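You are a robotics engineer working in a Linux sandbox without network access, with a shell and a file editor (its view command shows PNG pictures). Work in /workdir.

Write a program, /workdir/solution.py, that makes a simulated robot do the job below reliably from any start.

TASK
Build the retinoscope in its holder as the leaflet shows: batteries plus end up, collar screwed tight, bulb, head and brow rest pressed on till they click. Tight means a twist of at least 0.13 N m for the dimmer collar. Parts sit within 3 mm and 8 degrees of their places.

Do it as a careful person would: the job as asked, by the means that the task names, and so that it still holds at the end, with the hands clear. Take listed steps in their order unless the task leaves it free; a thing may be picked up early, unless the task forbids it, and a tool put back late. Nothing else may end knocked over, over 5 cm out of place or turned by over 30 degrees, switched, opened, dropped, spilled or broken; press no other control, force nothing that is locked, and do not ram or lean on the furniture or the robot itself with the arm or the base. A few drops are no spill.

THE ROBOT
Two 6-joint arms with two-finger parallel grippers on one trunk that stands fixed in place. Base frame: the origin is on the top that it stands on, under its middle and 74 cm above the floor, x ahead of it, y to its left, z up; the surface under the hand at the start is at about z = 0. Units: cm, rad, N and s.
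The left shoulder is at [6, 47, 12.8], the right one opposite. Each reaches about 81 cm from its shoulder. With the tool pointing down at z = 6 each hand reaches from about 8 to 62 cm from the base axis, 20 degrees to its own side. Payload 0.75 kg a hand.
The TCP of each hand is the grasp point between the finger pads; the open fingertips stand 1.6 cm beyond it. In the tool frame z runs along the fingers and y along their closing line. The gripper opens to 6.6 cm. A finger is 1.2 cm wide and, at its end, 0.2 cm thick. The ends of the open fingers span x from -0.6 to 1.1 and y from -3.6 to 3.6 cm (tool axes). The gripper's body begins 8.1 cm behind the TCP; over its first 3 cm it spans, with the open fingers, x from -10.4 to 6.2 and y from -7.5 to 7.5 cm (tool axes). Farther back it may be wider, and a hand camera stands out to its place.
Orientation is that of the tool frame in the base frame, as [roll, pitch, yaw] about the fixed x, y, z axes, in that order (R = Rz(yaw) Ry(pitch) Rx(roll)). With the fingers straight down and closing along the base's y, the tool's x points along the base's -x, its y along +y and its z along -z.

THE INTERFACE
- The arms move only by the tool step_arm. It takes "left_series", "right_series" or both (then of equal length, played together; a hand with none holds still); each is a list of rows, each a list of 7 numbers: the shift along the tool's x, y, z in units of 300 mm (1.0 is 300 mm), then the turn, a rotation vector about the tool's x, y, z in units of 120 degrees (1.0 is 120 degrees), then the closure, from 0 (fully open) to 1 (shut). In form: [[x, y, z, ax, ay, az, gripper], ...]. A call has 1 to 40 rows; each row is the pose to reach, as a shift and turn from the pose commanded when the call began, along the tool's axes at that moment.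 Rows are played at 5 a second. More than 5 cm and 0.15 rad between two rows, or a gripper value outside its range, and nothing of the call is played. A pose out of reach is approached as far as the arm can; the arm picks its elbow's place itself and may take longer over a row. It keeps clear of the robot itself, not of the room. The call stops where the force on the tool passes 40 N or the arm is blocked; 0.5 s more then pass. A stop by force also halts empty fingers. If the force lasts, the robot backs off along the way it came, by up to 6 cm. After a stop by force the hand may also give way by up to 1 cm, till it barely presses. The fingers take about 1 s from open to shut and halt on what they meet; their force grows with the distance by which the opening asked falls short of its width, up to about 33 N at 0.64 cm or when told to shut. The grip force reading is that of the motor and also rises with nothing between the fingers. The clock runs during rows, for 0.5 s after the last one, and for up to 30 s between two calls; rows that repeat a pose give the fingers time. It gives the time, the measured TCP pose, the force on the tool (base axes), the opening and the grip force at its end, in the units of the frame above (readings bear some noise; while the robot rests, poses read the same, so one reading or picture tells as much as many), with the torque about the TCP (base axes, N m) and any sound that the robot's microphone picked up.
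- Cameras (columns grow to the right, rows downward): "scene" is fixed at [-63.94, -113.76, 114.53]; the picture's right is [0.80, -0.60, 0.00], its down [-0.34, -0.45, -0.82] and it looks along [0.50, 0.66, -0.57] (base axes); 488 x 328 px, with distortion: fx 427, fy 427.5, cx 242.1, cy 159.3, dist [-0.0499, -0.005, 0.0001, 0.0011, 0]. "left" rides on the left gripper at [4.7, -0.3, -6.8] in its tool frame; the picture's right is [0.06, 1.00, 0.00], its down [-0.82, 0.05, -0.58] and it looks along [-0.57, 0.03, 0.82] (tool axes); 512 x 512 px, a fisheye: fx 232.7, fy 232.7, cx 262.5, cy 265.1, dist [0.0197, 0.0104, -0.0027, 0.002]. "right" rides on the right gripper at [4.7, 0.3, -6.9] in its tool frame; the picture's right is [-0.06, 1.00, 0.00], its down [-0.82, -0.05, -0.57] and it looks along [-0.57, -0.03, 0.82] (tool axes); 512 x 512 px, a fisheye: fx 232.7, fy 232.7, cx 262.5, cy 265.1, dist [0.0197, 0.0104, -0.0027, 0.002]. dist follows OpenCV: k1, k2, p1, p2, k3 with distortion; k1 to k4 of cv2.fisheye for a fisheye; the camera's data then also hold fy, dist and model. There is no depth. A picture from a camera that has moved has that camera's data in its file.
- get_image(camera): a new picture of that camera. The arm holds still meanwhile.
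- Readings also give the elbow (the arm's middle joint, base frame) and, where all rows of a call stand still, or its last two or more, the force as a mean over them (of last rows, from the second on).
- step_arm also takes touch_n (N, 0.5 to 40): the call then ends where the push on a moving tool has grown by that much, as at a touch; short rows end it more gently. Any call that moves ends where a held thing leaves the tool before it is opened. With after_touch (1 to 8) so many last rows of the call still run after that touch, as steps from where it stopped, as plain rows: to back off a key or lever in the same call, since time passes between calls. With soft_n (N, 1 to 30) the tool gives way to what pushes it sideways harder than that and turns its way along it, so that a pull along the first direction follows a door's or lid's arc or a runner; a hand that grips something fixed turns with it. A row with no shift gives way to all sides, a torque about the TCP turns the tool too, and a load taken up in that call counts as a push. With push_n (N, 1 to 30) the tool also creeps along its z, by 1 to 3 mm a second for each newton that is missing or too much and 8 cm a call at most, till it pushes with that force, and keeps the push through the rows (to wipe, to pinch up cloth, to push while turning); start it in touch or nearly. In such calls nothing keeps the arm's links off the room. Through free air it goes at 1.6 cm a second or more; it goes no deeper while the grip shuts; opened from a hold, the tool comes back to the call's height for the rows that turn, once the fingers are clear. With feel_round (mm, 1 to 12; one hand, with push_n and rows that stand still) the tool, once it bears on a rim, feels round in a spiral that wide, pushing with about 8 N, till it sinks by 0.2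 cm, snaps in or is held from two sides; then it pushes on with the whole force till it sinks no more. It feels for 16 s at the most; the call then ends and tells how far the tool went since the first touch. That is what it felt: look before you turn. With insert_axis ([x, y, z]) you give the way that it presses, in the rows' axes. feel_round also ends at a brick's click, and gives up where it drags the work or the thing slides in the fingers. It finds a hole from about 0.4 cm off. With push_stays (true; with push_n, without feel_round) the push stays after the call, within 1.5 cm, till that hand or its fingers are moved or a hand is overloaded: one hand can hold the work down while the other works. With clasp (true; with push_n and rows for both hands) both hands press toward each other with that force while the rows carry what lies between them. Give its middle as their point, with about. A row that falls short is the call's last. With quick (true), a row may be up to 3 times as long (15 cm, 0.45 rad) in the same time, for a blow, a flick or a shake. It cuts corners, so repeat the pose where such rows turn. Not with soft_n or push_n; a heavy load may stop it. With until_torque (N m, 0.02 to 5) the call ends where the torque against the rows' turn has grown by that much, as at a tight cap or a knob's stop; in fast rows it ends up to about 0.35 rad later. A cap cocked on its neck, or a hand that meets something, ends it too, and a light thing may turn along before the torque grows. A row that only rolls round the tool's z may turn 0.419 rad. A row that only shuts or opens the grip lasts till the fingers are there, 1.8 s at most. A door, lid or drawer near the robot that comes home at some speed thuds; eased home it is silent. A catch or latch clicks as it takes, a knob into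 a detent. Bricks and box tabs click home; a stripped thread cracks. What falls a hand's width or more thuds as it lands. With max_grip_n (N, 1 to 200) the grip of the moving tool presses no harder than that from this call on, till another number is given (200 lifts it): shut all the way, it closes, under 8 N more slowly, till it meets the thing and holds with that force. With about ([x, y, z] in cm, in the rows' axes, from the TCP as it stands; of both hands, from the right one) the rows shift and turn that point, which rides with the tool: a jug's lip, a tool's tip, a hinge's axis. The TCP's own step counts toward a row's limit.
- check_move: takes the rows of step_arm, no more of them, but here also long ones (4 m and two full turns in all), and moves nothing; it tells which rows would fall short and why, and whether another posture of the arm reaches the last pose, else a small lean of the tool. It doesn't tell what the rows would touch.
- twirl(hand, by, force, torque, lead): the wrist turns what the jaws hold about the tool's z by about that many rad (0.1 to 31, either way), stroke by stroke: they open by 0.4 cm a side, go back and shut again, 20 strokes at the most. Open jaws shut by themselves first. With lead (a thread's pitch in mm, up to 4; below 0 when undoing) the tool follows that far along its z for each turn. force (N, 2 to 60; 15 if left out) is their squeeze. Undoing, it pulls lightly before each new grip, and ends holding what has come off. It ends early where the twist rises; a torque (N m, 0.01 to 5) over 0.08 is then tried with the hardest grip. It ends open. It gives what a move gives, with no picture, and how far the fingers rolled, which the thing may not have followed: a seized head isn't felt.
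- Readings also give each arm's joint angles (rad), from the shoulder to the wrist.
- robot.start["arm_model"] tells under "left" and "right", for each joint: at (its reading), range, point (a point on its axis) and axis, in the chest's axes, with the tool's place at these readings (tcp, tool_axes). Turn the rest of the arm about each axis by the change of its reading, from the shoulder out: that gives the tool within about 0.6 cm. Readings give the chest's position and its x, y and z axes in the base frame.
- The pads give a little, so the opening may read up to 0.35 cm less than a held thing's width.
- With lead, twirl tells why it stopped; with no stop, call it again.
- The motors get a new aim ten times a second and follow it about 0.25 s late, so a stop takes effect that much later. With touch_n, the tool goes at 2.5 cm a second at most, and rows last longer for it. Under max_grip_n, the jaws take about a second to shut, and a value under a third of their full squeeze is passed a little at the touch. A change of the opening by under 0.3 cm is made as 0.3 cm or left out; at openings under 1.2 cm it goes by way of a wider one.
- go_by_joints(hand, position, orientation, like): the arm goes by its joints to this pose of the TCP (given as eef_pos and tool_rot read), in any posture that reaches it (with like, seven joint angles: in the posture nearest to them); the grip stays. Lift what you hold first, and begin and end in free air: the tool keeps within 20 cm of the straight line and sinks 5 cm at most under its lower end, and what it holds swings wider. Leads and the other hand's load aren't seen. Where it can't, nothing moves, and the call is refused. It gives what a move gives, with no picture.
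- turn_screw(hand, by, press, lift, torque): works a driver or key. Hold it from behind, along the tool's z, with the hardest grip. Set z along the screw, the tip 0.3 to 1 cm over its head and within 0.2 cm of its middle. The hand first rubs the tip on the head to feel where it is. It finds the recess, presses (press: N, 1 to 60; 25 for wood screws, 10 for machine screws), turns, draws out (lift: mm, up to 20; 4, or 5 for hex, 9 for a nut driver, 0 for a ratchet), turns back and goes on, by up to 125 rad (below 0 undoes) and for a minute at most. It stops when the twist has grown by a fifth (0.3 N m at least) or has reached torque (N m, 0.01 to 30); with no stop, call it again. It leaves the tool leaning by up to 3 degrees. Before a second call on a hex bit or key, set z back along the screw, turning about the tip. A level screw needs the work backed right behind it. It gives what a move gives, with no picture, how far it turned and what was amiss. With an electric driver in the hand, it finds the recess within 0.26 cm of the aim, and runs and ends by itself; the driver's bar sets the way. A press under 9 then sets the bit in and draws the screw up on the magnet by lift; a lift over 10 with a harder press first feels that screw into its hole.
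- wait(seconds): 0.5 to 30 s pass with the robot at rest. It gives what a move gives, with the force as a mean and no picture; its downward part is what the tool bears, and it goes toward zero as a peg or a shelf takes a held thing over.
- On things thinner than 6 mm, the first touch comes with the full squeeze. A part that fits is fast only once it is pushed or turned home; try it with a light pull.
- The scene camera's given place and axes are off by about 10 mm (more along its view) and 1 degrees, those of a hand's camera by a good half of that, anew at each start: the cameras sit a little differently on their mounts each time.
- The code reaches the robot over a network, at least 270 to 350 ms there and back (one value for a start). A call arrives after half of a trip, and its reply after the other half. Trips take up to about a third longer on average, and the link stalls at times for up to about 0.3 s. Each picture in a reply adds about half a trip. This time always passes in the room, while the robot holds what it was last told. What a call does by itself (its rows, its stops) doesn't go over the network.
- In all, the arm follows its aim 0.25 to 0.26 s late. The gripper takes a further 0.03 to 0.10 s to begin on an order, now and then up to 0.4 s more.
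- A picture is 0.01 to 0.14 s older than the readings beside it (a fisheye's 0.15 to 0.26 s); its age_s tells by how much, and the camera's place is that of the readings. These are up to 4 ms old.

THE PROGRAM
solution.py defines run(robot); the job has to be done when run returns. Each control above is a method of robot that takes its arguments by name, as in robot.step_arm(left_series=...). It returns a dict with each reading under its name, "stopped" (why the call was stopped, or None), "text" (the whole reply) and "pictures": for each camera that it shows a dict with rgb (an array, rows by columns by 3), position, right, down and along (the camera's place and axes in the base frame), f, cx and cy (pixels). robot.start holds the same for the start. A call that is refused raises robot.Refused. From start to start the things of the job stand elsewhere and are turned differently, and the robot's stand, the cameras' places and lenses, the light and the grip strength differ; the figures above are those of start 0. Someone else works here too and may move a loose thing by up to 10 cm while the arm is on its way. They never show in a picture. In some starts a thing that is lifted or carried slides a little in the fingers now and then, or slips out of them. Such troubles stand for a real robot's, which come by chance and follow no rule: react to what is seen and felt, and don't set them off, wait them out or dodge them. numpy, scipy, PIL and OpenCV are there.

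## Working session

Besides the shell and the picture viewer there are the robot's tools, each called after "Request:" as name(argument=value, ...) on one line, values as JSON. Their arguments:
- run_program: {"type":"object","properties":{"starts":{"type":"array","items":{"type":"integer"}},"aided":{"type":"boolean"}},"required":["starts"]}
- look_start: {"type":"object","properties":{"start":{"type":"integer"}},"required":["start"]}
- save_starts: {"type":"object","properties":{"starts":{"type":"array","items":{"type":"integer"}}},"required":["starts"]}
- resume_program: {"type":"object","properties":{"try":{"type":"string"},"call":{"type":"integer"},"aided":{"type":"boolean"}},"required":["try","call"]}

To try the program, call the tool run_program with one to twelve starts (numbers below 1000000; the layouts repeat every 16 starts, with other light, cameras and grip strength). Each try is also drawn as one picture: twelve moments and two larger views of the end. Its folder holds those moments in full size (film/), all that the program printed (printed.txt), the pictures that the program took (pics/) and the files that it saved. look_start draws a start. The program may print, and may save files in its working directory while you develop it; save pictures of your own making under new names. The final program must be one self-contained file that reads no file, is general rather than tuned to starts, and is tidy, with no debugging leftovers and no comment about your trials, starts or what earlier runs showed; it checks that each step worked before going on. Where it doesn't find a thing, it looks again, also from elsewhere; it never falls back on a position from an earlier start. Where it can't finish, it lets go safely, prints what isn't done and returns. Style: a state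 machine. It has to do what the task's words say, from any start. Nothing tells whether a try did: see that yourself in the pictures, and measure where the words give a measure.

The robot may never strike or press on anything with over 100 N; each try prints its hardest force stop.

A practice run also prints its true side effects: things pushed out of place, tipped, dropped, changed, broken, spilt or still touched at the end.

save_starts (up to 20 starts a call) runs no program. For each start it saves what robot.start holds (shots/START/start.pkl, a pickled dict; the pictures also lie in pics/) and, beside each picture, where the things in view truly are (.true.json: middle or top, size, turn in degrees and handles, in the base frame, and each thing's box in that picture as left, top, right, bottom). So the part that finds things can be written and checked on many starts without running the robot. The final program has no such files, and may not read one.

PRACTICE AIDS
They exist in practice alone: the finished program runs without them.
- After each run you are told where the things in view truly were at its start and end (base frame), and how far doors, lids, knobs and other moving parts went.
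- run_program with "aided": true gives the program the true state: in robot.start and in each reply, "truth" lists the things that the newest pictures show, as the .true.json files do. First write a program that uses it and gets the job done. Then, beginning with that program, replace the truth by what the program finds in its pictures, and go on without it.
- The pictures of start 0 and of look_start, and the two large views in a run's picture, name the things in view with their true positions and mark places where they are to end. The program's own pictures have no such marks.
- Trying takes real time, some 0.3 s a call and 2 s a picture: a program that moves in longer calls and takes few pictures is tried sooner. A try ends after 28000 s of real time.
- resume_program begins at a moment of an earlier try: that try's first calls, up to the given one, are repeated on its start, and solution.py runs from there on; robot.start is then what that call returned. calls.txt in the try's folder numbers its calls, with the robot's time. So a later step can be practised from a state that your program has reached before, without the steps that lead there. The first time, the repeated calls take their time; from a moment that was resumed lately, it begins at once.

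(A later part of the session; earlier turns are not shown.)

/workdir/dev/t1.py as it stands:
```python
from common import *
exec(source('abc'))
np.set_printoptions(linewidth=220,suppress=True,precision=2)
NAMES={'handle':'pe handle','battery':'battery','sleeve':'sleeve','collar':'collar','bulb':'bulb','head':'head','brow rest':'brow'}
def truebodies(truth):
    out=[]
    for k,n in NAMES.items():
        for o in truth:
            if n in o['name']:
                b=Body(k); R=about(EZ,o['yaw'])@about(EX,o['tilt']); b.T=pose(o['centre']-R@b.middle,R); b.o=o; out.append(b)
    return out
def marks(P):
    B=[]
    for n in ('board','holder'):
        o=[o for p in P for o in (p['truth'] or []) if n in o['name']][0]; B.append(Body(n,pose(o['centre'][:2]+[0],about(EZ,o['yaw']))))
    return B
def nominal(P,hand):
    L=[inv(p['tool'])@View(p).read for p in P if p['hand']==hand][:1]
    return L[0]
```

```bash
cd /workdir && cat src/f_cell.py exp/lab3.py exp/e16.py exp/e17.py
```

```text
# ---------------------------------------------------------------- the workplace

PARKS = {'left': pose([26, 30, 24], tool_axes(-45)), 'right': pose([27, -36, 24], tool_axes(30))}
COARSE_FINGER = np.vstack([s.skin(1.2) for s in FINGERS[1]])
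SIGHTLINE = unit([-0.27, 0, 1])
OVERVIEWS = {'left': [(22, 8, -50, 15, 28), (18, 4, -115, 20, 30), (24, -4, -80, 25, 32)],
             'right': [(24, -8, 60, 15, 30), (14, -4, 100, 15, 31), (8, -18, 140, 5, 29), (14, -22, 20, 5, 29), (12, -22, -60, -5, 28)]}
CONSPICUOUS = ('sleeve', 'battery', 'head', 'collar', 'handle', 'bulb', 'brow rest')
DRIFT = np.diag(np.r_[[0] * 9, [0.0015] * 3, [0.04] * 3, [0] * 7] ** 2)


class Trouble(Exception):
    """A step did not work."""


class Cell:
    """The two hands, the things that are known to be around, and moves that keep clear of them."""

    def __init__(self, robot):
        self.robot = robot
        self.hands = [Hand(robot, 'left'), Hand(robot, 'right')]
        self.fixtures = [Body('mast', pose()), Body('leaflet', pose())]
        self.board = self.holder = None
        self.loose, self.stack = [], []
        self.unseen = 0.0       # the height up to which there may be things that are not known

    @property
    def marks(self):
        return [b for b in (self.board, self.holder) if b]

    @property
    def scene(self):
        return self.fixtures + self.marks + self.loose + self.stack

    def without(self, part):
        return [b for b in self.scene if b is not part]

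    def other(self, hand):
        return self.hands[hand is self.hands[0]]

    def rooms(self, hand, path, alone=False):
        """How far the hand, its load and its arm stay from everything else along a path."""
        tools = np.array([hand.true(hand.chain(q)[2], q) for q in path])
        points = [finger_points([hand.width], COARSE_FINGER)[0], BULK_SKIN]
        points += [carry(hand.hold, hand.load.corners[::3])] if hand.load else []
        arms, others = np.array([arm_points(hand, q) for q in path]), self.without(hand.load)
        far = self.other(hand)
        far = np.vstack([arm_points(far, far.q), carry(far.T, np.vstack([BULK_CORNERS, np.zeros(3)]))])
        near = np.concatenate([arms, spread(tools, np.vstack([BULK_CORNERS, np.zeros(3)]))], 1)
        apart = np.linalg.norm(near[:, :, None] - far, axis=-1).min((1, 2)) - 6 + 99 * alone
        own = np.linalg.norm(spread(tools, PALM[2].corners)[:, :, None] - arms[:, None, 9:], axis=-1).min((1, 2))
        points = spread(tools, np.vstack(points))
        return tools, np.min([room_for(points, others), points[..., 2].min(1) - self.unseen, apart, 3 * (own - 3.3),
                              room_for(arms[:, 3:], others, 7) - 3.5], axis=0)

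    def route(self, hand, q):
        """A path of joint angles to q that keeps clear of things."""
        rng = np.random.default_rng(0)
        lifts = sorted(((a, b) for a in (0, 0.12, 0.3, 0.55) for b in (0, 0.12, 0.3, 0.55)), key=sum)
        raise_arm = np.array([0, -1, 0, 0, 0.6, 0])
        detours = [[end + lift * raise_arm for end, lift in ((hand.q, a), (q, b)) if lift] for a, b in lifts]
        for _ in range(40):
            middle = (hand.q + q) / 2 + 0.4 * raise_arm + rng.normal(0, [0.35, 0.15, 0.25, 0.4, 0.3, 0.7])
            detours.append([hand.q + 0.15 * raise_arm, middle, q + 0.15 * raise_arm])
        best = (-np.inf, None)
        for vias in detours:
            vias = [np.clip(v, np.maximum(hand.limits[:, 0] + 0.1, [-9, -9, 0.5, -9, 0.3, -9]), hand.limits[:, 1] - 0.1)
                    for v in vias]
            stops = [hand.q] + vias + [q]
            path = [p for a, b in zip(stops, stops[1:]) for p in hand.sweep(a, b)]
            tools, rooms = self.rooms(hand, [hand.q] + path)
            wanted = np.min([rooms[k] - 0.3 + 0.25 * np.linalg.norm(tools[:, :3, 3] - tools[k, :3, 3], axis=1)
                             for k in (0, -1)] + [np.full(len(rooms), 2.5)], axis=0)
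            if (rooms >= wanted).all():
                return path
            best = max(best, (np.where(rooms < wanted, rooms, 9).min(), path), key=lambda b: b[0])
        if best[0] < 1.0:
            raise Trouble(f'no free way for the {hand.name} hand')
        return best[1]

    def travel(self, hand, T):
        far = self.other(hand)
        if gap(far.T, PARKS[far.name])[0] > 3 and gap(T, PARKS[hand.name])[0] > 3:
            self.travel(far, PARKS[far.name])
        if hand.follow(self.route(hand, hand.joints(T)))['stopped'] or gap(hand.T, T)[0] > 1.5:
            raise Trouble(f'the {hand.name} hand did not get to its place')

    def shoot(self, hand):
        view = hand.view(hand.picture())
        far = self.other(hand)
        view.blockers += [Body('palm', far.T, PALM + [LENS_BLOCK])] + [Body('palm', f.T, f.solids) for f in fingers_at(far.T, far.width)]
        return view

    def look(self, hand, bodies=(), beliefs=(), reaches=(8, 4, 2)):
        """Take a picture, and correct the arm's errors, its load's place and the beliefs about the bodies by it."""
        view, load = self.shoot(hand), [hand.load] * bool(hand.load)
        beliefs = list(beliefs) + [self.find_load(view)] * bool(load) if load else list(beliefs)
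        arm = Belief(hand.doubt + DRIFT).link([view] + view.blockers[:2] + load, hand.T[:3, 3], view.basis)
        slid = loose([self.board], (0.04, 0.04, 1e-3), (0.01, 0.01, 0.2))
        groups = fit([view], load + list(bodies) + self.marks, self.scene, [arm, slid] + beliefs, reaches)
        held = hand.load.T if load else None
        hand.flaws, hand.doubt = hand.flaws + arm.moved, arm.doubt
        hand.update()
        if load:
            hand.hold = inv(hand.T) @ held
            hand.update()
        return view, groups

    def find_load(self, view):
        """Put the held part where the view shows it, should it have slid or turned between the pads."""
        hand = view.hand
        part, R, pads = hand.load, hand.T[:3, :3], carry(hand.T, [0.33, 0, 0.8])
        before, scene = part.T, self.scene

        def pinched(shift, tilt):
            spread = np.diag(np.r_[shift, 0.03, shift, np.radians([0.4, tilt, 0.5])] ** 2)
            return Belief(spread).link([part], pads, np.kron(np.eye(2), R))

        def settled(T, shift, tilt):
            part.T = T
            found, share = support(fit([view], [part], scene, [pinched(shift, tilt)], (6, 3, 2)))
            return found * share, share, part.T

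        first = settled(before, 0.15, 3)
        if first[1] < 0.42:
            along = part.axis * np.sign(-part.axis[2])
            slides = [d * way for way in (along, -EZ) for d in (0.3, 0.6, 0.9, 1.3, 1.7, 2.2)] + [0 * EZ, -0.35 * along, -0.7 * along]
            tries = []
            for T in [turned(shifted(before, d), about(R[:, 1], a), pads) for d in slides for a in (0, -7, 7, -15, 15, -25, 25, -38, 38)]:
                part.T = T
                tries.append((promise(view, part, scene, 5), T))
            best = max((settled(T, 0.25, 5) for _, T in sorted(tries, key=lambda t: -t[0])[:4]), key=lambda t: t[0])
            if best[0] > 1.3 * first[0]:
                part.T = best[2]
                return pinched(0.3, 5)
        part.T = before
        return pinched(0.12, 2.5)

    def gaze(self, hand, point, heading, lean, distance):
        """The tool's pose from which the camera sees the point, clear of the fingers."""
        R = tool_axes(heading, lean)
        return pose(point - R @ (distance * SIGHTLINE + hand.mount[:3, 3]), R)

    def free(self, hand, T):
        return np.isfinite(hand.strain(T)) and self.rooms(hand, [hand.joints(T)], alone=True)[1][0] > 2.2

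    def survey(self):
        """Look over the table with both hands; find the board, the holder and the errors of the arms."""
        self.unseen, views = max([12.0] + [b.corners[:, 2].max() + b.T[2, 3] for b in self.stack]), []
        for hand in self.hands:
            pictures, widths = [], []
            for x, y, heading, lean, distance in OVERVIEWS[hand.name]:
                places = (self.gaze(hand, np.array([x, y, 0]), heading, lean, distance + more) for more in range(0, 16, 3))
                T = next((T for T in places if self.free(hand, T)), None)
                if T is not None:
                    self.travel(hand, T)
                    views.append(self.shoot(hand))
                    pictures, widths = pictures + [views[-1].picture], widths + [hand.width]
            if hand.mount is hand.nominal:
                hand.grip(3.0)
                hand.mount = find_mount(pictures + [hand.picture()], widths + [hand.width], hand.nominal)
                hand.grip(OPEN)
        self.find_marks(views)
        return views

    def find_marks(self, views):
        for view in views:
            view.T = view.tool @ view.hand.mount
        evidence = [Evidence(view, self.fixtures) for view in views]
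        marks = [Body(kind, Search(kind, evidence, []).rough(), SHAPES[kind][:count]) for kind, count in (('board', 1), ('holder', 2))]
        arms = [Belief(hand.doubt) for hand in self.hands]
        for view in views:
            arms[self.hands.index(view.hand)].link([view] + view.blockers[:2], view.tool[:3, 3], view.basis)

        def level(mark):
            return loose([mark], (1.5, 1.5, 1e-3), (0.01, 0.01, 8))

        fit(views, marks, self.fixtures + marks, arms + [level(b) for b in marks], (32, 24, 16, 10, 6, 4))
        for k, mark in enumerate(marks):
            tries = [Body(mark.kind, mark.T @ pose(R=about(EZ, yaw))) for yaw in range(0, 360 if k == 0 else 180, 90)]
            marks[k] = max(tries, key=lambda b: np.prod(support(fit(views, [b], self.fixtures + [b], [level(b)], (5, 3)))))
        shakes = [loose([view] + view.blockers[:2], 0.04, 0.1, view.tool[:3, 3]) for view in views]
        groups = fit(views, marks, self.fixtures + marks, arms + shakes + [level(b) for b in marks], (5, 3, 2))
        self.shares = [support([g for g in groups if g.body is mark])[1] for mark in marks]
        if min(self.shares) < 0.2:
            raise Trouble('the board and the holder are not both seen')
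        if label_side(marks[1], views) < 0:
            marks[1].T = marks[1].T @ pose(R=about(EZ, 180))
        for hand, arm in zip(self.hands, arms):
            hand.flaws, hand.doubt = hand.flaws + arm.moved, arm.doubt
            hand.update()
        for part in self.stack:
            part.T = marks[1].T @ inv(self.holder.T) @ part.T
        self.board, self.holder, self.unseen = *marks, 0.0

    def find_parts(self, views, kinds):
        self.loose = []
        evidence = [Evidence(view, self.scene) for view in views]
        for kind in sorted(kinds, key=list(CONSPICUOUS).index):
            part = Search(kind, evidence, self.scene).best()
            self.loose.append(part)
            for e in evidence:
                e.add(part)

    def viewpoints(self, part):
        """A hand and two of its poses that show the part well from different sides."""
        options, points, others = [], carry(part.T, part.corners[::5]), self.without(part)
        for hand in self.hands:
            places = []
            for heading in range(0, 360, 24):
                for lean in (25, 10, -5):
                    for distance in (17, 21, 26):
                        T = self.gaze(hand, part.centre, heading, lean, distance + 0.3 * part.radius)
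                        if self.free(hand, T):
                            way = points + np.linspace(0.05, 0.6, 12)[:, None, None] * (carry(T, hand.mount[:3, 3]) - points)
                            hidden = (room_for(np.swapaxes(way, 0, 1), others, 0.5) < 0).mean()
                            places.append((hand.strain(T) + 4 * hidden + (25 - lean) / 30 + (distance - 17) / 8, heading, T))
                            break
            parked = gap(hand.T, PARKS[hand.name])[0] < 3
            for (cost, heading, A), (more, other, B) in itertools.combinations(places, 2):
                apart = min(abs(wrap(heading - other)), 130)
                options.append((cost + more + 0.3 * parked + 4 * (1 - apart / 130) ** 2, hand, [A, B]))
        if not options:
            raise Trouble(f'the {part.kind} cannot be looked at')
        _, hand, places = min(options, key=lambda option: option[0])
        return hand, sorted(places, key=lambda T: abs(hand.joints(T) - hand.q).max())

    def inspect(self, part):
        """Find the part anew from close by; it may have been moved."""
        hand, places = self.viewpoints(part)
        views, others = [], self.without(part)
        for T in places:
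            self.travel(hand, T)
            hand.grip(OPEN)
            views.append(self.look(hand)[0])
        return Search(part.kind, [Evidence(view, others) for view in views], others).best(part.centre)

import pickle, time, traceback
np.set_printoptions(linewidth=200, suppress=True, precision=2)
NAMES={'handle':'pe handle','battery':'battery','sleeve':'sleeve','collar':'collar','bulb':'bulb','head':'head','brow rest':'brow'}
def said(r):
    t=r['text'].split('truth')[0]
    t=' | '.join(l for l in t.split('\n') if l and not l.startswith(('left_','right_','chest','clock','left joints','right joints','stops so')))
    return t.replace('; the commanded pose is now the measured one','').replace(' tool went since the first touch',' went').replace('stopped in row','stop').replace('it sank and bears again, or is held from two sides','sank')
class Spy:
    """robot wrapper that keeps truth and pictures"""
    def __init__(s,robot): s.r=robot; s.start=robot.start; s.Refused=robot.Refused; s.truth={}; s.pics=[]; s.tell(robot.start); s.clock=0; s.last=None; s.prev=None
    def tell(s,r):
        T=r.get('truth') or []
        for n in {o['name'] for o in T}:
            new=[o for o in T if o['name']==n]
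            s.truth[n]=new+[o for o in s.truth.get(n,[]) if n=='battery' and len(new)==1 and np.linalg.norm(np.array(o['centre'])-new[0]['centre'])>0.5][:1]
    def __getattr__(s,n):
        def f(**k):
            try: r=getattr(s.r,n)(**k)
            except s.Refused as e:
                print('REFUSED',e,[np.array(v[:2]).round(3) for a,v in k.items() if a.endswith('series')],s.prev); raise
            s.tell(r); s.clock=r.get('clock',s.clock)
            if n=='get_image': s.last=r.get('truth')
            else:
                s.prev={a:b for a,b in r.items() if a.startswith(('left_','right_'))}
                if said(r): print('      ~%.0f'%s.clock,{a:b for a,b in k.items() if not a.endswith('series') and a!='insert_axis'} or '',said(r)[:200])
            return r
        return f
    def tr(s,k): return ([v for n,v in s.truth.items() if NAMES.get(k,k) in n]+[[]])[0]
    def versus(s,b):
        O=s.tr(b.kind); me='%s y%d t%.0f'%(b.kind,heading_of(b.T[:3,0]),angle(b.axis,EZ))
        if not O: return me+' at %s no truth'%b.centre
        o=min(O,key=lambda o:np.linalg.norm(b.centre-o['centre'])); return me+' T %s y%d t%d err %s'%(str(o['centre']).replace(' ',''),o['yaw'],o['tilt'],(b.centre-o['centre']).round(2))
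def logged(Base):
  class Logged(Base):
    tag=''
    def shoot(s,h):
        v=super().shoot(h)
        v.rec=dict(v.picture,tag=s.tag,hand=h.name,tool=h.reading.copy(),q=h.q.copy(),width=h.width,truth=s.robot.last,force=h.force,mount=h.mount,T=v.T.copy(),scene=[(b.kind,b.T.copy()) for b in s.scene],clock=s.robot.clock,flaws=h.flaws.copy())
        v.rec['before']=(v.rec['T'],v.rec['scene']); s.robot.pics.append(v.rec); s.view=v
        return v
    def look(s,h,bodies=(),*a,**k):
        shown=[h.load]*bool(h.load)+list(bodies); before=[b.T.copy() for b in shown]; t0=h.T
        v,G=super().look(h,bodies,*a,**k)
        v.rec['T']=v.T.copy(); v.rec['scene']=[(b.kind,b.T.copy()) for b in s.scene]
        print('  #%d %s %s t%.0f arm %.2f/%.1f marks'%(len(s.robot.pics)-1,s.tag,h.name[0],s.robot.clock,*gap(t0,h.T)),np.array([support([g for g in G if g.body is b])[1] for b in s.marks]))
        for b,T in list(zip(shown,before))[:2]:
            if b.kind!='battery' or b not in s.stack: print('     moved %.2f/%.1f'%(np.linalg.norm(b.centre-carry(T,b.middle)),gap(T,b.T)[1]),'sup %d %.2f'%support([g for g in G if g.body is b]),s.robot.versus(b))
        return v,G
    def find_marks(s,V):
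        t=time.process_time()
        try: super().find_marks(V)
        finally:
            for v in V: v.rec['T']=v.T.copy(); v.rec['mount']=v.hand.mount; v.rec['scene']=[(b.kind,b.T.copy()) for b in s.scene]
        print('marks %.0fs'%(time.process_time()-t),np.array(s.shares),*[s.robot.versus(b) for b in s.marks])
    def find_parts(s,V,kinds):
        t=time.process_time(); super().find_parts(V,kinds); print('parts %.0fs'%(time.process_time()-t))
        for b in s.loose: print('  seen %d %.2f %.2f'%(b.found,b.share,b.fill),s.robot.versus(b))
        for v in V: v.rec['scene']=[(b.kind,b.T.copy()) for b in s.scene]
    def inspect(s,part):
        s.tag='inspect '+part.kind; b=super().inspect(part); print('  found %d %.2f %.2f'%(b.found,b.share,b.fill),s.robot.versus(b))
        for p in s.robot.pics[-2:]: p['scene']=[(o.kind,(b if o is part else o).T.copy()) for o in s.scene]; p['target']=s.scene.index(part)
        return b
    def save(s): pickle.dump(s.robot.pics,open('pics.pkl','wb'))
  return Logged
HOME={'handle':(1.2,2.2,2.2),'battery':(9.8,2.2,2.2),'collar':(11.3,0.7,0.7),'bulb':(13.1,1.0,1.0),'sleeve':(12.5,1.6,3.8),'head':(14.05,1.45,2.3),'brow rest':(20.25,0.6,0.6)}
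class Exp(logged(Cell)):
    def rep(s,h,goal,tag=''):
        b=h.load; print('  ',tag,'off',b.T[:3,3]-goal[:3,3],'rot',np.degrees(turn_vector(b.T[:3,:3]@goal[:3,:3].T)),'F',h.force,'M',h.torque,'w',h.width)
    def pick(s,leg,b):
        h=leg.hand; s.tag='pre '+b.kind
        s.travel(h,b.T@leg.grasp@pose([0,0,-HOVER])); h.grip(leg.width+PLAY)
        s.look(h,[b],[loose([b],(0.3,0.3,0.02),(0.5,0.5,4))])
        T=b.T@leg.grasp; h.approach(T@pose([0,0,-0.8]),-T[:3,2],[0,0,1.0],0.12); h.glide(T); print('   grasp miss',h.T[:3,3]-T[:3,3],'%.1f'%gap(h.T,T)[1],'F',h.force)
        h.grip(0,200,5); w=h.width
        h.load,h.hold=b,inv(h.T)@b.T; h.hold[1,3]-=carry(h.hold,b.middle)[1]
        h.move(shifted(h.T,[0,0,1.5]),step=0.6); h.move(shifted(h.T,[0,0,2.5])); print('   width',w,h.width,'of',leg.width)
        if abs(h.width-leg.width)>0.5: raise Trouble('no grip')
    def sway(s): return loose(s.stack,(0.02,0.02,0.01),(0.6,0.6,1),s.stack[0].T[:3,3])
    def upright(s):
        for p in s.stack: p.T=pose(np.r_[s.holder.T[:2,3],p.T[2,3]],swing(p.axis,EZ*np.sign(p.axis[2]))@p.T[:3,:3])
    def aimed(s,b,goal):
        if s.stack:
            hd=s.stack[0]; goal=pose(hd.T[:3,3]+hd.axis*(goal[2,3]-1.2),goal[:3,:3])
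        return goal if b.kind in FOLDS else pose(goal[:3,3],swing(b.axis,EZ)@b.T[:3,:3])
    def push(s,h,n=3,**kw):
        return h.call([[0]*6+[h.closure]]*n,insert_axis=(-h.T[2,:3]).tolist(),**kw)
    def check(s,h,b,tag,doubt=0.15):
        s.upright(); s.tag=tag+' '+b.kind; return s.look(h,[b]*(h.load is None)+s.stack[::-1],[loose([b],doubt,2.5)]*(h.load is None)+([s.sway()] if s.stack else []))
    def insert(s,leg,b,entry,clear):
        h=leg.hand; s.travel(h,shifted(leg.goal,[0,0,clear+2.0])@inv(h.hold))
        for attempt in range(3):
            s.check(h,b,'above'); goal=s.aimed(b,leg.goal)
            T=shifted(goal,[0,0,clear+0.45])@inv(h.hold); h.approach(T,EZ,h.hold[:3,3]); s.rep(h,goal,'over')
            if clear>entry: h.glide(shifted(goal,[0,0,entry+0.45])@inv(h.hold),0.3)
            h.glide(shifted(goal,[0,0,entry-0.45])@inv(h.hold),0.15); s.rep(h,goal,'down')
            s.push(h,push_n=6,feel_round=4); s.rep(h,goal,'felt'); s.check(h,b,'in')
            if b.T[2,3]<goal[2,3]+max(entry-1.0,entry*0.55): return goal
            h.move(shifted(h.T,[0,0,2+clear-entry]),step=0.7)
        raise Trouble('not in')
    def release(s,leg):
        h=leg.hand; h.load=None; h.grip(leg.width+PLAY,200,3); h.move(shifted(h.T,[0,0,1.5]),step=0.7); h.move(shifted(h.T,[0,0,3.5]))
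    def set_down(s,leg,b):
        h=leg.hand; s.travel(h,shifted(leg.goal,[0,0,3])@inv(h.hold)); s.tag='over table'; s.look(h)
        h.approach(shifted(leg.goal,[0,0,0.5])@inv(h.hold),EZ,h.hold[:3,3],0.3); h.glide(shifted(leg.goal,[0,0,-0.15])@inv(h.hold),step=0.15); s.rep(h,leg.goal,'down')
        s.release(leg); b.T=leg.goal; s.tag='put'; s.look(h,[b],[loose([b],(0.4,0.4,0.02),(0.5,0.5,6))])
    def roll(s,h,by,step,**kw):
        n=int(abs(by)/step+0.999); return h.call([[0,0,0,0,0,by*min(k+1,n)/n/np.radians(120),h.closure] for k in range(n+2)],**kw)
    def tighten(s,b):
        point=b.T[:3,3]+[0,0,1.2]
        c,i,a=min((h.strain(pose(point,tool_axes(a)))+abs(h.solve(pose(point,tool_axes(a)))[5]+1.5),i,a) for i,h in enumerate(s.hands) for a in range(0,360,10))
        h,R=s.hands[i],tool_axes(a); s.travel(h,pose(b.T[:3,3]+[0,0,7],R)); h.grip(5.2); s.tag='pre twirl'; s.upright()
        s.look(h,s.stack[::-1],[s.sway()])
        T=pose(b.T[:3,3]+[0,0,1.2],R); h.approach(T,EZ,[0,0,0],0.1)
        def st(t): print('   ',t,'w',h.width,h.T[:3,3],'F',h.force,'M',h.torque,'q6 %.3f'%h.q[5])
        def tr(): s.shoot(h); print('      T',s.robot.show('collar'),s.robot.show('handle'),s.robot.show('holder'))
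        for k in range(9):
            h.grip(0,8,5); st('shut'); r=s.roll(h,3.0,0.15,until_torque=0.07); st('rolled'); tr()
            if r['stopped']:
                h.grip(0,200,5); st('hard')
                for j in range(25):
                    s.roll(h,0.02,0.02); print('        q6 %.3f M %.3f'%(h.q[5],h.torque[2]),end='')
                    if abs(h.torque[2])>0.25: break
                print(); tr()
                if j<24: break
            h.grip(5.2,200,3); s.roll(h,-1.5-h.q[5],0.4); st('back')
        h.grip(5.2,200,3); st('open'); h.move(shifted(h.T,[0,0,6])); s.tag='tight'; s.upright(); s.look(h,s.stack[::-1],[s.sway(),loose([b],(0.02,0.02,0.3),0.2)])
    def job(s):
        s.seed(); odd=abs(s.holder.T[0,3]-15.2)<0.3
        for kind in ('handle','battery','battery','collar','bulb','sleeve','head','brow rest'):
            b=[b for b in s.loose if b.kind==kind][0]; z,entry,clear=HOME[kind]
            while True:
                goal=s.holder.T@pose([0,0,z],about(EZ,40*(odd and kind=='head')))
                if kind=='brow rest': goal=pose(goal[:3,3],s.stack[-1].T[:3,:3])
                leg=plan(s.hands,b,twins(kind,goal),clear,s.without(b)); print('==',kind,text(leg))
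                s.pick(leg,b)
                if leg.final: break
                s.set_down(leg,b)
            goal=s.insert(leg,b,entry,clear); h=leg.hand
            if kind in('bulb','head','brow rest'):
                for f in (12,18,24,30):
                    r=s.push(h,10,push_n=f); s.rep(h,goal,'push %d'%f)
                    if 'heard' in r['text'].split('truth')[0]: print({k:v for k,v in r.items() if k not in('text','truth') and 'left' not in k and 'right' not in k}); break
                s.check(h,b,'pressed'); h.move(shifted(h.T,[0,0,0.1])); s.rep(h,goal,'eased')
                if kind=='head' and odd:
                    for j in range(4):
                        h.move(turned(h.T,about(EZ,-5),b.T[:3,3]),0.5); s.rep(h,goal,'turn'); s.shoot(h); print('      T',s.robot.show('head'),s.robot.show('collar'),s.robot.show('sleeve'),s.robot.show('holder'))
                        if abs(h.torque[2])>0.25: break
                    goal=pose(goal[:3,3],b.T[:3,:3])
            s.release(leg)
            if kind=='battery': b.T=pose(goal[:3,3]*[1,1,0]+[0,0,1.7+5*sum(p.kind==kind for p in s.stack)]); s.shoot(h); print('   ',s.robot.show(kind)); s.loose.remove(b); s.stack.append(b); continue
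            b.T=goal; s.check(h,b,'left',(0.1,0.1,0.2) if kind!='handle' else (0.02,0.02,0.02)); s.loose.remove(b); s.stack.append(b)
            if kind=='collar': s.tighten(b)
        s.travel(h,PARKS[h.name])
def run(robot):
    s=Exp(Spy(robot))
    try: s.job()
    except Exception as e:
        import traceback; print('TROUBLE',traceback.format_exc()[-700:])
    finally:
        s.save(); print(' '*3000)
def run(robot):
    s=logged(Cell)(Spy(robot))
    try:
        s.tag='survey'; s.find_parts(s.survey(),['battery']+list(CONSPICUOUS))
        for b in s.loose:
            try: b.T=s.inspect(b).T
            except Trouble as e: print('TROUBLE',e)
    except Exception as e: print('CRASH',traceback.format_exc()[-900:])
    finally:
        s.save(); print(' '*3000)
```

```bash
cd /workdir && for f in common view zoom layouts th tp lay; do echo "## $f"; cat dev/$f.py; done; cat dev/tpall.sh; ls runs tmp | head -150
```

```text
## common
import glob,pickle,sys,time,os
sys.path.insert(0,'/workdir/dev')
from show import grid
def source(parts='abc'):
    return ''.join(open(f).read() for f in sorted(glob.glob('/workdir/src/*.py')) if os.path.basename(f)[0] in parts)
def load(run): return pickle.load(open(f'/workdir/runs/{run}/pics.pkl','rb'))
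def tru(p,name,k=0): return [o for o in p['truth'] if name in o['name']][k]
def overlay(view,groups,centre=None,half=256,size=512,rgb=None,found=False):
    import numpy as np,cv2
    c=np.array([255.5,255.5]) if centre is None else np.array(centre); s=size/(2*half)
    M=np.array([[-s,0,s*c[0]+size/2],[0,-s,s*c[1]+size/2]])
    im=cv2.warpAffine(np.clip(view.rgb,0,255).astype(np.uint8)[:,:,::-1].copy(),M,(size,size),flags=cv2.INTER_CUBIC)
    for g in groups:
        if g.view is view:
            X=g.points@g.body.T[:3,:3].T+g.body.T[:3,3]
            for i,p in enumerate(view.project(X)):
                q=M@np.r_[p,1]; t=1 if g.trust is None else g.trust[i]
                cv2.circle(im,(int(q[0]*16),int(q[1]*16)),20,(0,255,0) if t>0.3 else (0,0,255),-1,cv2.LINE_AA,4)
    return im
def wire(im,view,bodies,centre=None,half=256,size=512,col=(0,255,255)):
    import numpy as np,cv2
    c=np.array([255.5,255.5]) if centre is None else np.array(centre); s=size/(2*half)
    M=np.array([[-s,0,s*c[0]+size/2],[0,-s,s*c[1]+size/2]])
    for b in bodies:
        eye=(view.T[:3,3]-b.T[:3,3])@b.T[:3,:3]
        for so in b.solids:
            for p in view.project(so.points[so.outline(eye)]@b.T[:3,:3].T+b.T[:3,3]):
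                q=M@np.r_[p,1]; cv2.circle(im,(int(q[0]*16),int(q[1]*16)),12,col,-1,cv2.LINE_AA,4)
    return im
## view
"""view.py RUN idx [half] [size] [ncols] [before]: pictures with the believed scene drawn in"""
from common import *
exec(source('abc'))
P=load(sys.argv[1]); idx=eval(sys.argv[2]); a=sys.argv[3:]+['']*5; half=int(a[0] or 150); size=int(a[1] or 400); n=int(a[2] or 4); ims=[]
for i in idx:
    p=P[i]; v=View(p); T,scene=p['before'] if a[3]=='b' else (p['T'],p['scene']); v.T=T; c=eval(a[4] or '(258,215)')
    im=overlay(v,[],c,half,size)
    if a[3]!='n': wire(im,v,[Body(k,T) for k,T in scene if k not in('mast','leaflet','board') and v.faces(Body(k,T))],c,half,size)
    cv2.putText(im,f"{i} {p['tag']}",(4,14),0,0.5,(0,0,255),1,cv2.LINE_AA); ims.append(im)
cv2.imwrite('tmp/m.png',grid(ims,min(n,len(ims))))
## zoom
"""zoom.py RUN 'idx' 'point or kind' halfcm size ncols: upright crops round a world point"""
from common import *
exec(source('abc'))
P=load(sys.argv[1]); ims=[]; half=float(sys.argv[4]); size=int(sys.argv[5])
for i in eval(sys.argv[2]):
    p=P[i]; v=View(p); v.T=p['T']; a=sys.argv[3]
    c=np.array(eval(a),float) if a[0] in '[(' else [Body(k,T).centre for k,T in p['scene'] if k==a][0]
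    z=c-v.centre; d=np.linalg.norm(z); z/=d; x=unit(np.cross(z,EZ)); y=np.cross(z,x)
    g=np.linspace(-half,half,size); X=c+g[None,:,None]*x+g[:,None,None]*y
    im=v.sample(p['rgb'],v.project(X))[:,:,::-1]; im=(255*(im/255.)**0.75).astype(np.uint8).copy()
    cv2.putText(im,f"{i} h{heading_of(z):.0f} d{d:.0f}",(4,14),0,0.45,(0,0,255),1,cv2.LINE_AA); ims.append(im)
cv2.imwrite('tmp/m.png',grid(ims,min(int(sys.argv[6]),len(ims))))
## layouts
from tf import *
exec(source('ef'))
def check(b,truth):
    O=[o for o in truth if NAMES[b.kind] in o['name']]
    if not O: return ' %s?'%b.kind
    o=min(O,key=lambda o:np.linalg.norm(b.centre-o['centre'])); d=np.linalg.norm(b.centre-o['centre']); t=angle(b.axis,EZ)
    dt=min(abs(t-o['tilt']),abs(180-t-o['tilt'])) if b.kind=='sleeve' else abs(t-o['tilt']); dy=wrap(heading_of(b.T[:3,0])-o['yaw'],360/FOLDS.get(b.kind,1e9))
    bad=d>0.4 or dt>6 or abs(dy)>5 and abs(b.T[2,0])<0.5
    return ' %s d%.1f t%d/%d dy%d (%.2f %.2f)'%(b.kind,d,t,o['tilt'],dy,b.share,b.fill) if bad else ''
if __name__=='__main__':
  for run in [r for r in RUNS if r.split('start')[1] in sys.argv[1:]]:
    V,M,truth=views_of(run,14); c=Cell.__new__(Cell); c.fixtures=[Body('mast',pose()),Body('leaflet',pose())]; c.board,c.holder=M; c.stack=[]; t=time.time()
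    c.find_parts(V,['battery']+list(CONSPICUOUS)); print(run,'%.0fs'%(time.time()-t),'label %.1f'%label_side(M[1],V),''.join(check(b,truth) for b in c.loose),flush=True)
    pickle.dump([(b.kind,b.T) for b in M+c.loose],open('tmp/lay%s.pkl'%run.split('start')[1],'wb'))
## th
from tf import *
FOOT=Solid(prism(hexagon(3.18), 0, 2.1), 'chrome', spacing=0.12)
def scan(handle,views,scene):
    yaws=np.arange(-30,30,2.0); out=np.zeros((4,len(yaws)))
    kind=np.where(abs(FOOT.tangents[:,2])>0.5,0,np.where(FOOT.points[:,2]<1,1,np.where(np.hypot(*FOOT.points[:,:2].T)>1.68,2,3)))
    for view in views:
        for i,yaw in enumerate(yaws):
            b=Body('handle',handle.T@pose(R=about(EZ,yaw))); eye=carry(inv(b.T),view.centre)
            keep=(FOOT.normals@eye>FOOT.offsets)[FOOT.sides].any(1)
            X=carry(b.T,FOOT.points[keep]); p=view.project(X); al=(view.project(carry(b.T,FOOT.points[keep]+0.01*FOOT.tangents[keep]))-p)*100
            n=unit(al)[:,::-1]*[1,-1]; d,_,own=view.cast(view.rays(p),scene+[b]+view.blockers)
            seen=view.inside(p)&((d>np.linalg.norm(X-view.centre,axis=1)-0.08)|(own<0))
            c=view.sample(view.rgb,p[None]+np.array([-0.9,0.9])[:,None,None]*n); c=np.linalg.norm(c[0]-c[1],axis=1)
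            w=seen*np.linalg.norm(al,axis=1)*0.12*(c/(c+15)-0.3)
            out[:,i]+=np.bincount(kind[keep],w,4)
    return yaws,out
def peak(yaws,s):
    s=(np.roll(s,1)+2*s+np.roll(s,-1))/4; i=s.argmax(); a,b,c=s[i-1],s[i],s[(i+1)%len(s)]
    return yaws[i]+(c-a)/(2*b-a-c+1e-9),(b-np.median(s))
def report(name,h,V,scene,o):
    yaws,out=scan(h,V,scene); up=angle(h.axis,EZ)<20
    ref=wrap(o['yaw']-heading_of(h.T[:3,0]),60) if up else wrap(np.degrees(np.arctan2(h.T[2,1],h.T[2,0])),60)
    print(name,'up ' if up else 'lie',len(V),'ref %5.1f'%ref,*['| %5.1f %4.1f'%(wrap(p-ref,60),q) for p,q in (peak(yaws,s) for s in (out[0],out[1],out[2],out[:3].sum(0),out[0]+out[1]+2*out[2]))])
def run_views(run,idx):
    P=load(run); V=[]
    for i in idx:
        p=P[i]; v=View(p); v.T=p['T']; v.tool=p['T']@inv(p['mount']); v.blockers=fingers_at(v.tool,p['width']); V.append(v)
    return P,V
if __name__=='__main__':
  for run in ('021_start16','021_start17'):
    P,V=run_views(run,[18,19]); B=[Body(k,T) for k,T in P[19]['scene']]; h=B.pop(P[19]['target']); report(run,h,V,B,tru(P[19],'pe handle'))
  for run in RUNS:
    V,M,truth=views_of(run,14); scene=[Body('mast',pose()),Body('leaflet',pose())]+M; o=[o for o in truth if 'pe handle' in o['name']][0]
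    E=[Evidence(v,scene) for v in V]; h=Search('handle',E,scene).best(np.array(o['centre'])) if o['tilt']>10 else Search('handle',E,scene).sharpen(pose(np.array(o['centre'])-[0,0,5.4]))
    report(run.ljust(11),h,[v for v in V if np.linalg.norm(v.centre-h.T[:3,3])<32],scene,o)
## tp
from cal import *
exec(source('e'))
LAY=pickle.load(open('tmp/layouts.pkl','rb'))
HOME={'handle':(1.2,2.2),'battery':(9.8,2.2),'collar':(11.3,0.7),'bulb':(13.0,1.0),'sleeve':(12.4,3.8),'head':(14.0,1.5),'brow rest':(20.2,0.6)}
def text(l):
    P=l.start@l.grasp; Q=l.goal@l.grasp; f=lambda T:'%4d/%3d'%(heading_of(cross(T[:3,1],EZ)),np.degrees(np.arctan2(-T[2,0],-T[2,2])))
    return '%s %s->%s c%.1f'%(l.hand.name[0],f(P),f(Q),l.cost)
for n in (map(int,sys.argv[1:]) if sys.argv[1:] else range(16)):
    H=list(hands_for(f'start{n}').values()); B=[Body(k,T) for k,T in LAY[n]]; holder=B[1]; fixed=[Body('mast',pose()),Body('leaflet',pose())]
    print('--',n)
    for kind in ('handle','battery','battery','collar','bulb','sleeve','head','brow rest'):
        part=[b for b in B if b.kind==kind and not hasattr(b,'done')][0]; z,entry=HOME[kind]; t=time.time()
        goal=holder.T@pose([0,0,z]); l=plan(H,part,twins(kind,goal),entry,fixed+[b for b in B if b is not part])
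        print('  %-9s tilt %3d %4.1fs'%(kind,angle(part.axis,EZ),time.time()-t),'NONE' if l is None else text(l)+('' if l.final else '  THEN tilt %d '%angle(l.goal[:3,2],EZ)+(text(l.then) if l.then else 'stuck')))
        part.T=goal if kind!='battery' else shifted(goal,[0,0,-4]); part.done=1
## lay
import json,sys
for n in (eval(sys.argv[1]) if len(sys.argv)>1 else range(16)):
    T=json.load(open(f'shots/{n}/pics/000_scene.true.json'))['things']
    s=''
    for o in T:
        k=o['name'].replace('retinoscope ','').replace('handle holder','H').replace('focusing ','').replace('dimmer ','')[:4]
        if 'yaw' in o and k not in('leaf',): s+=' %s(%g,%g,%g|%d,%d)'%(k,*o['centre'],o['yaw'],o['tilt'])
    print(n,s)
(timeout 280 python3 dev/tp.py 0 1 2 3 4 5 6 7 > tmp/p1.txt & timeout 280 python3 dev/tp.py 8 9 10 11 12 13 14 15 > tmp/p2.txt; wait); cat tmp/p1.txt tmp/p2.txt | awk '/^--/{n=$2;next}{print n,$0}' | tr -s ' ' > tmp/p.txt
runs:
002_start1
003_start3
004_start3
005_start0
005_start1
005_start11
005_start12
005_start13
005_start2
005_start4
005_start5
005_start6
005_start7
005_start8
005_start9
006_start8
007_start3
007_start4
007_start5
007_start6
008_start3
009_start10
009_start14
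009_start15
009_start3
010_start3
011_start3
012_start3
013_start3
014_start3
015_start3
016_start3
017_start3
017_start4
018_start2
019_start3
019_start4
020_start14
020_start2
020_start3
020_start6
021_start16
021_start17

tmp:
a0.png
a1.png
a10.png
a11.png
a2.png
a3.png
a4.png
a5.png
a6.png
a7.png
a8.png
a9.png
c1.txt
c2.txt
cal_005_start0.pkl
cal_005_start1.pkl
cal_005_start11.pkl
cal_005_start12.pkl
cal_005_start13.pkl
cal_005_start2.pkl
cal_005_start4.pkl
cal_005_start5.pkl
cal_005_start6.pkl
cal_005_start7.pkl
cal_005_start8.pkl
cal_005_start9.pkl
cal_009_start10.pkl
cal_009_start14.pkl
cal_009_start15.pkl
cal_009_start3.pkl
d1.py
err.pkl
lay0.pkl
lay1.pkl
lay10.pkl
lay11.pkl
lay12.pkl
lay13.pkl
lay14.pkl
lay15.pkl
lay2.pkl
lay3.pkl
lay4.pkl
lay5.pkl
lay6.pkl
lay7.pkl
lay8.pkl
lay9.pkl
layouts.pkl
m.png
m1.png
p.txt
p1.txt
p2.txt
scenes.png
```

View /workdir/start0/pics/000_scene.png

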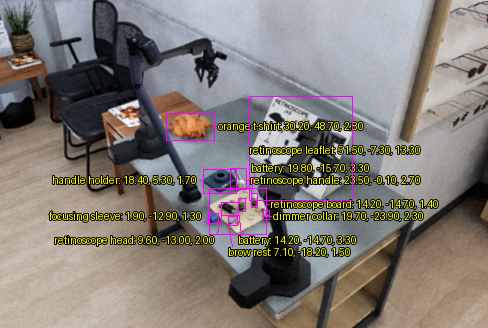

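```bash
cd /workdir && python3 dev/lay.py; cat dev/tf.py dev/cal.py
```

```text
0  H(18.4,5.3,1.7|9,0) hand(23.5,-0.1,2.7|-25,88) batt(14.2,-14.7,3.3|-90,0) batt(19.8,-15.7,3.3|-172,0) slee(1.9,-12.9,1.3|97,90) coll(19.7,-23.9,2.3|-102,0) bulb(18.4,-19.3,1.4|88,90) head(9.6,-13,2|-168,92) brow(7.1,-18.2,1.5|14,90) boar(14.2,-14.7,1.4|-90,0)
1  H(16.7,8.8,1.7|31,0) hand(6.1,-19,6.2|-113,0) batt(21.1,-23.6,3.3|159,0) batt(8.4,-27.4,1.3|178,90) slee(17.7,-16.5,2.3|-172,0) coll(5.2,-24.7,1.9|96,15) bulb(10.7,-12.6,1.4|-96,90) head(5.5,-12.9,2|66,90) brow(12.7,-19.4,1.5|-133,90) boar(14.6,-14.6,1.4|-89,0)
2  H(20.8,8.4,1.7|75,0) hand(19.8,-10.2,6.2|-93,0) batt(7.7,-15.1,3.3|25,0) batt(13.3,-21.9,3.3|-53,0) slee(14,-12.2,2.3|133,0) coll(19.5,-16.2,2.3|-93,0) bulb(7.8,-9.6,2.5|-93,0) head(19.6,-24.4,2|108,92) brow(6.7,-23.5,1.5|-1,90)
3  H(15.2,1.3,1.7|-160,0) hand(18.5,-13,6.2|-90,0) batt(5.6,-19.3,3.3|145,0) batt(12.6,-25.1,3.3|-50,0) slee(12.5,-19.1,2.3|90,0) coll(18.5,-19,2.3|-90,0) bulb(10.6,-15.7,1.4|-134,90) head(18.6,-25,4.2|-90,0) brow(6.6,-24.6,1.8|-90,0) boar(12.5,-19.1,1.4|-90,0)
4  H(17.7,6.6,1.7|-44,0) hand(20.2,-8.7,6.2|-90,0) batt(0.5,-22.2,1.3|-89,90) batt(14.8,-23.6,3.3|79,0) slee(14.2,-8.7,2.3|-90,0) coll(20.2,-14.7,2.3|-90,0) bulb(8.2,-8.7,2.5|-90,0) head(13.5,-15.9,4.3|-180,1) brow(5.3,-15,1.5|-114,90) boar(14.2,-14.7,1.4|-90,0)
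5  H(19,6.8,1.7|119,0) hand(20.2,-8.7,6.2|-90,0) batt(14.2,-14.7,3.3|-90,0) batt(7.5,-13.9,3.3|73,0) slee(14.2,-8.7,2.3|-90,0) coll(20.2,-14.7,2.3|-90,0) bulb(9.4,-9.8,1.4|105,90) head(3.8,-21.9,1.8|-48,102) brow(14.5,-21.3,1.7|13,0) boar(14.2,-14.7,1.4|-90,0)
6  H(21.4,11.2,1.7|-103,0) hand(30.1,-6.8,1.6|84,90) batt(11.3,-14.2,3.3|-177,0) batt(14.2,-20.7,3.3|-50,0) slee(14.2,-8.7,2.3|-90,0) coll(20.2,-14.7,2.3|-90,0) bulb(5.3,-11.9,1.4|48,90) head(20.2,-20.7,4.2|-90,0) brow(8.2,-20.2,1.8|-90,0) boar(14.2,-14.7,1.4|-90,0)
7  H(21.5,7.9,1.7|23,0) hand(20.6,-0.3,2.5|-177,80) batt(7.1,-15.8,3.3|16,0) batt(15.2,-21.5,3.3|-51,0) slee(2.9,-21.2,1.3|-83,90) coll(21.3,-15.6,2.3|-91,0) bulb(14.5,-11.2,1.4|44,90) head(21.2,-21.6,4.2|-91,0) brow(12.8,-15.6,1.5|-73,90) boar(15.3,-15.5,1.4|-91,0)
8  H(21.6,6.7,1.7|-109,0) hand(28.8,-0.5,1.6|156,90) batt(4.8,-23.4,3.3|-180,0) batt(12.1,-28.3,1.3|-180,90) slee(11.3,-8,2.3|-11,0) coll(16.2,-10.9,2.3|87,0) bulb(5.9,-15.1,1.4|-23,90) head(17.9,-20.7,2|165,92) brow(9.5,-16.2,1.5|72,90)
9  H(20.1,12.7,1.7|51,0) hand(20.2,-8.7,6.2|-90,0) batt(14.2,-14.7,3.3|-90,0) batt(7.1,-13.2,3.3|-113,0) slee(14.2,-8.7,2.3|-90,0) coll(3.8,-20.8,2|-176,20) bulb(8.2,-8.7,2.5|-90,0) head(10.6,-19.8,2|-177,92) brow(20.1,-25.8,0.9|-1,180) boar(14.2,-14.7,1.4|-90,0)
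10  H(20.8,4,1.7|-95,0) hand(19.6,-8.6,6.2|-90,0) batt(5.6,-12.2,3.3|159,0) batt(13.6,-20.6,3.3|-50,0) slee(13.6,-8.6,2.3|-90,0) coll(19.6,-14.6,2.3|-90,0) head(19.6,-20.6,4.2|-90,0) brow(5.4,-23.2,1.5|-163,90)
11  H(21.7,9.3,1.7|-60,0) hand(21.4,-7.9,6.2|-92,0) batt(19.8,-13.1,3.3|-98,0) batt(1.7,-20.2,1.3|89,90) slee(15.4,-7.8,2.3|-92,0) coll(8.8,-12.6,2.3|66,0) bulb(14.6,-15.9,1.4|81,90) head(21.1,-19.9,4.2|-92,0) brow(12.7,-23.6,1.4|31,109) boar(15.3,-13.8,1.4|-92,0)
12  H(15.7,-2.5,1.7|42,0) hand(7.5,-23.2,6.2|37,0) batt(12.9,-23.6,3.3|-86,0) batt(10.3,-30.3,3.3|-167,0) slee(12.5,-17.6,2.3|-86,0) coll(18.9,-23.1,2.3|-86,0) bulb(16.2,-19,1.5|-141,97) head(19.3,-29.1,4.2|-86,0) brow(5.5,-31.2,1.5|-90,90)
13  H(19.2,5.6,1.7|48,0) hand(20.2,-8.7,6.2|-90,0) batt(14.2,-14.7,3.3|-90,0) batt(9.3,-11.3,3.3|27,0) slee(14.2,-8.7,2.3|-90,0) coll(20.2,-14.7,2.3|-90,0) bulb(10.5,-24,1.4|82,90) head(3.1,-23.3,1.2|13,90) brow(8.2,-16.9,1.5|176,90) boar(14.2,-14.7,1.4|-90,0)
14  H(21.9,7.7,1.7|95,0) hand(19.9,-7.8,6.2|-88,0) batt(14.1,-14,3.3|-88,0) batt(9.3,-10.8,3.3|138,0) slee(13.9,-8,2.3|-88,0) coll(21.5,-13.3,2.3|-92,0) bulb(-0.4,-15.2,0.6|165,90) head(20.3,-19.8,4.2|-88,0) brow(8.3,-19.7,1.8|-88,0)
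15  H(18.7,10.5,1.7|132,0) hand(20.5,-8.5,6.2|-93,0) batt(14.2,-14.2,3.3|-93,0) batt(5.3,-12.9,3.3|-146,0) slee(20.5,-22.8,2.3|98,0) coll(20.1,-16.6,2.3|-93,0) bulb(16.2,-23.9,1.4|-13,90) head(10.9,-19.9,2|164,90) brow(4.9,-21.5,1.5|16,90)
"""rough search on calibrated datasets"""
from cal import *
np.set_printoptions(linewidth=200,suppress=True,precision=2)
NAMES={'handle':'pe handle','battery':'battery','sleeve':'sleeve','collar':'collar','bulb':'bulb','head':'head','brow rest':'brow'}
def views_of(run,n=8):
    V,M,parts=calibrated(run); H=hands_for(run)
    for v in V: v.tool=v.blockers[0].T@pose([0,-v.p['width']/2,0])
    V=[v for v in V if v.centre[2]>18]
    return V[::max(1,len(V)//n)][:n+1],M,alltruth(load(run))
def err(kind,T,truth):
    c=Body(kind,T).centre; O=[o for o in truth if NAMES[kind] in o['name']]
    if not O: return 'no truth'
    o=min(O,key=lambda o:np.linalg.norm(c-o['centre'])); return '%.1f t%d/%d'%(np.linalg.norm(c-o['centre']),angle(T[:3,2],EZ),o['tilt'])
if __name__=='__main__':
  for run in [r for r in RUNS if not sys.argv[1:] or r.split('start')[1] in sys.argv[1:]]:
    V,M,truth=views_of(run); t=time.time(); scene=[Body('mast',pose()),Body('leaflet',pose())]+M
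    E=[Evidence(v,scene) for v in V]; print(run,len(V),'%.1fs'%(time.time()-t),end=' ')
    for kind in ('battery','battery','sleeve','collar','head','handle','bulb','brow rest'):
        S=Search(kind,E,scene); P=S.rough(); g,n=S.scores(P); print('|',kind[:4],err(kind,P[0],truth),'%.2f'%(g[0]/n[0]),end=' ')
        b=Body(kind,P[0]); scene.append(b); [e.add(b) for e in E]
    print('%.0fs'%(time.time()-t),flush=True)
"""calibrate the views of a dataset run (truth-seeded); cache poses in tmp/cal_RUN.pkl"""
from t1 import *
exec(source('d'))
def hands_for(run):
    class F: start=pickle.load(open(f'/workdir/shots/{int(run.split("start")[1])%16}/start.pkl','rb'))
    return {n:Hand(F,n) for n in ('left','right')}
def alltruth(P):
    T={}
    for p in P:
        for o in p['truth'] or []: T[o['name'],tuple(o['centre'])]=o
    return list(T.values())
def calibrate(run):
    P=load(run); H=hands_for(run); B=marks(P); parts=truebodies(alltruth(P)); V=[]
    for n,h in H.items():
        S=[p for p in P if p['hand']==n]; h.nominal=h.mount=nominal(P,n)
        ok=[p for p in S if p['width']>1][:5]; h.mount=find_mount(ok,[p['width'] for p in ok],h.nominal)
        for p in S:
            if p['tag'] in('start','half') or p['width']<1: continue
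            h.q,h.width=p['q'],p['width']; v=h.view(p); v.p=p; V.append(v)
    bel={n:Belief(h.doubt) for n,h in H.items()}
    for v in V: bel[v.hand.name].link([v]+v.blockers,v.tool[:3,3],v.basis)
    fit(V[::max(1,len(V)//12)],B,B+parts,list(bel.values()),(30,22,14,8,4))
    G=fit(V,B,B+parts,list(bel.values())+[loose([v]+v.blockers,0.04,0.1) for v in V]+[loose([b],(0.04,0.04,1e-3),(1e-2,1e-2,0.4)) for b in B],(4,3,2))
    sup=[support([g for g in G if g.view is v])[1] for v in V]; print(run,np.min(sup).round(2),np.median(sup).round(2))
    pickle.dump(dict(views=[([i for i,p in enumerate(P) if p is v.p][0],v.T,v.hand.mount,q) for v,q in zip(V,sup)],marks=[b.T for b in B]),open(f'/workdir/tmp/cal_{run}.pkl','wb'))
def calibrated(run):
    P=load(run); D=pickle.load(open(f'/workdir/tmp/cal_{run}.pkl','rb')); V=[]
    for i,T,M,q in D['views']:
        if q>0.33:
            v=View(P[i]); v.T=T; v.p=P[i]; v.i=i; v.blockers=fingers_at(T@inv(M),P[i]['width']); V.append(v)
    return V,[Body(k,T) for k,T in zip(('board','holder'),D['marks'])],truebodies(alltruth(P))
RUNS=[f'005_start{n}' for n in (0,1,2,4,5,6,7,8,9,11,12,13)]+[f'009_start{n}' for n in (3,10,14,15)]
if __name__=='__main__':
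    for r in (sys.argv[1:] or RUNS): calibrate(r)
```

```bash
cd /workdir && cat src/*.py exp/lab3.py exp/e17.py > solution.py
```

```text
(no output)
```

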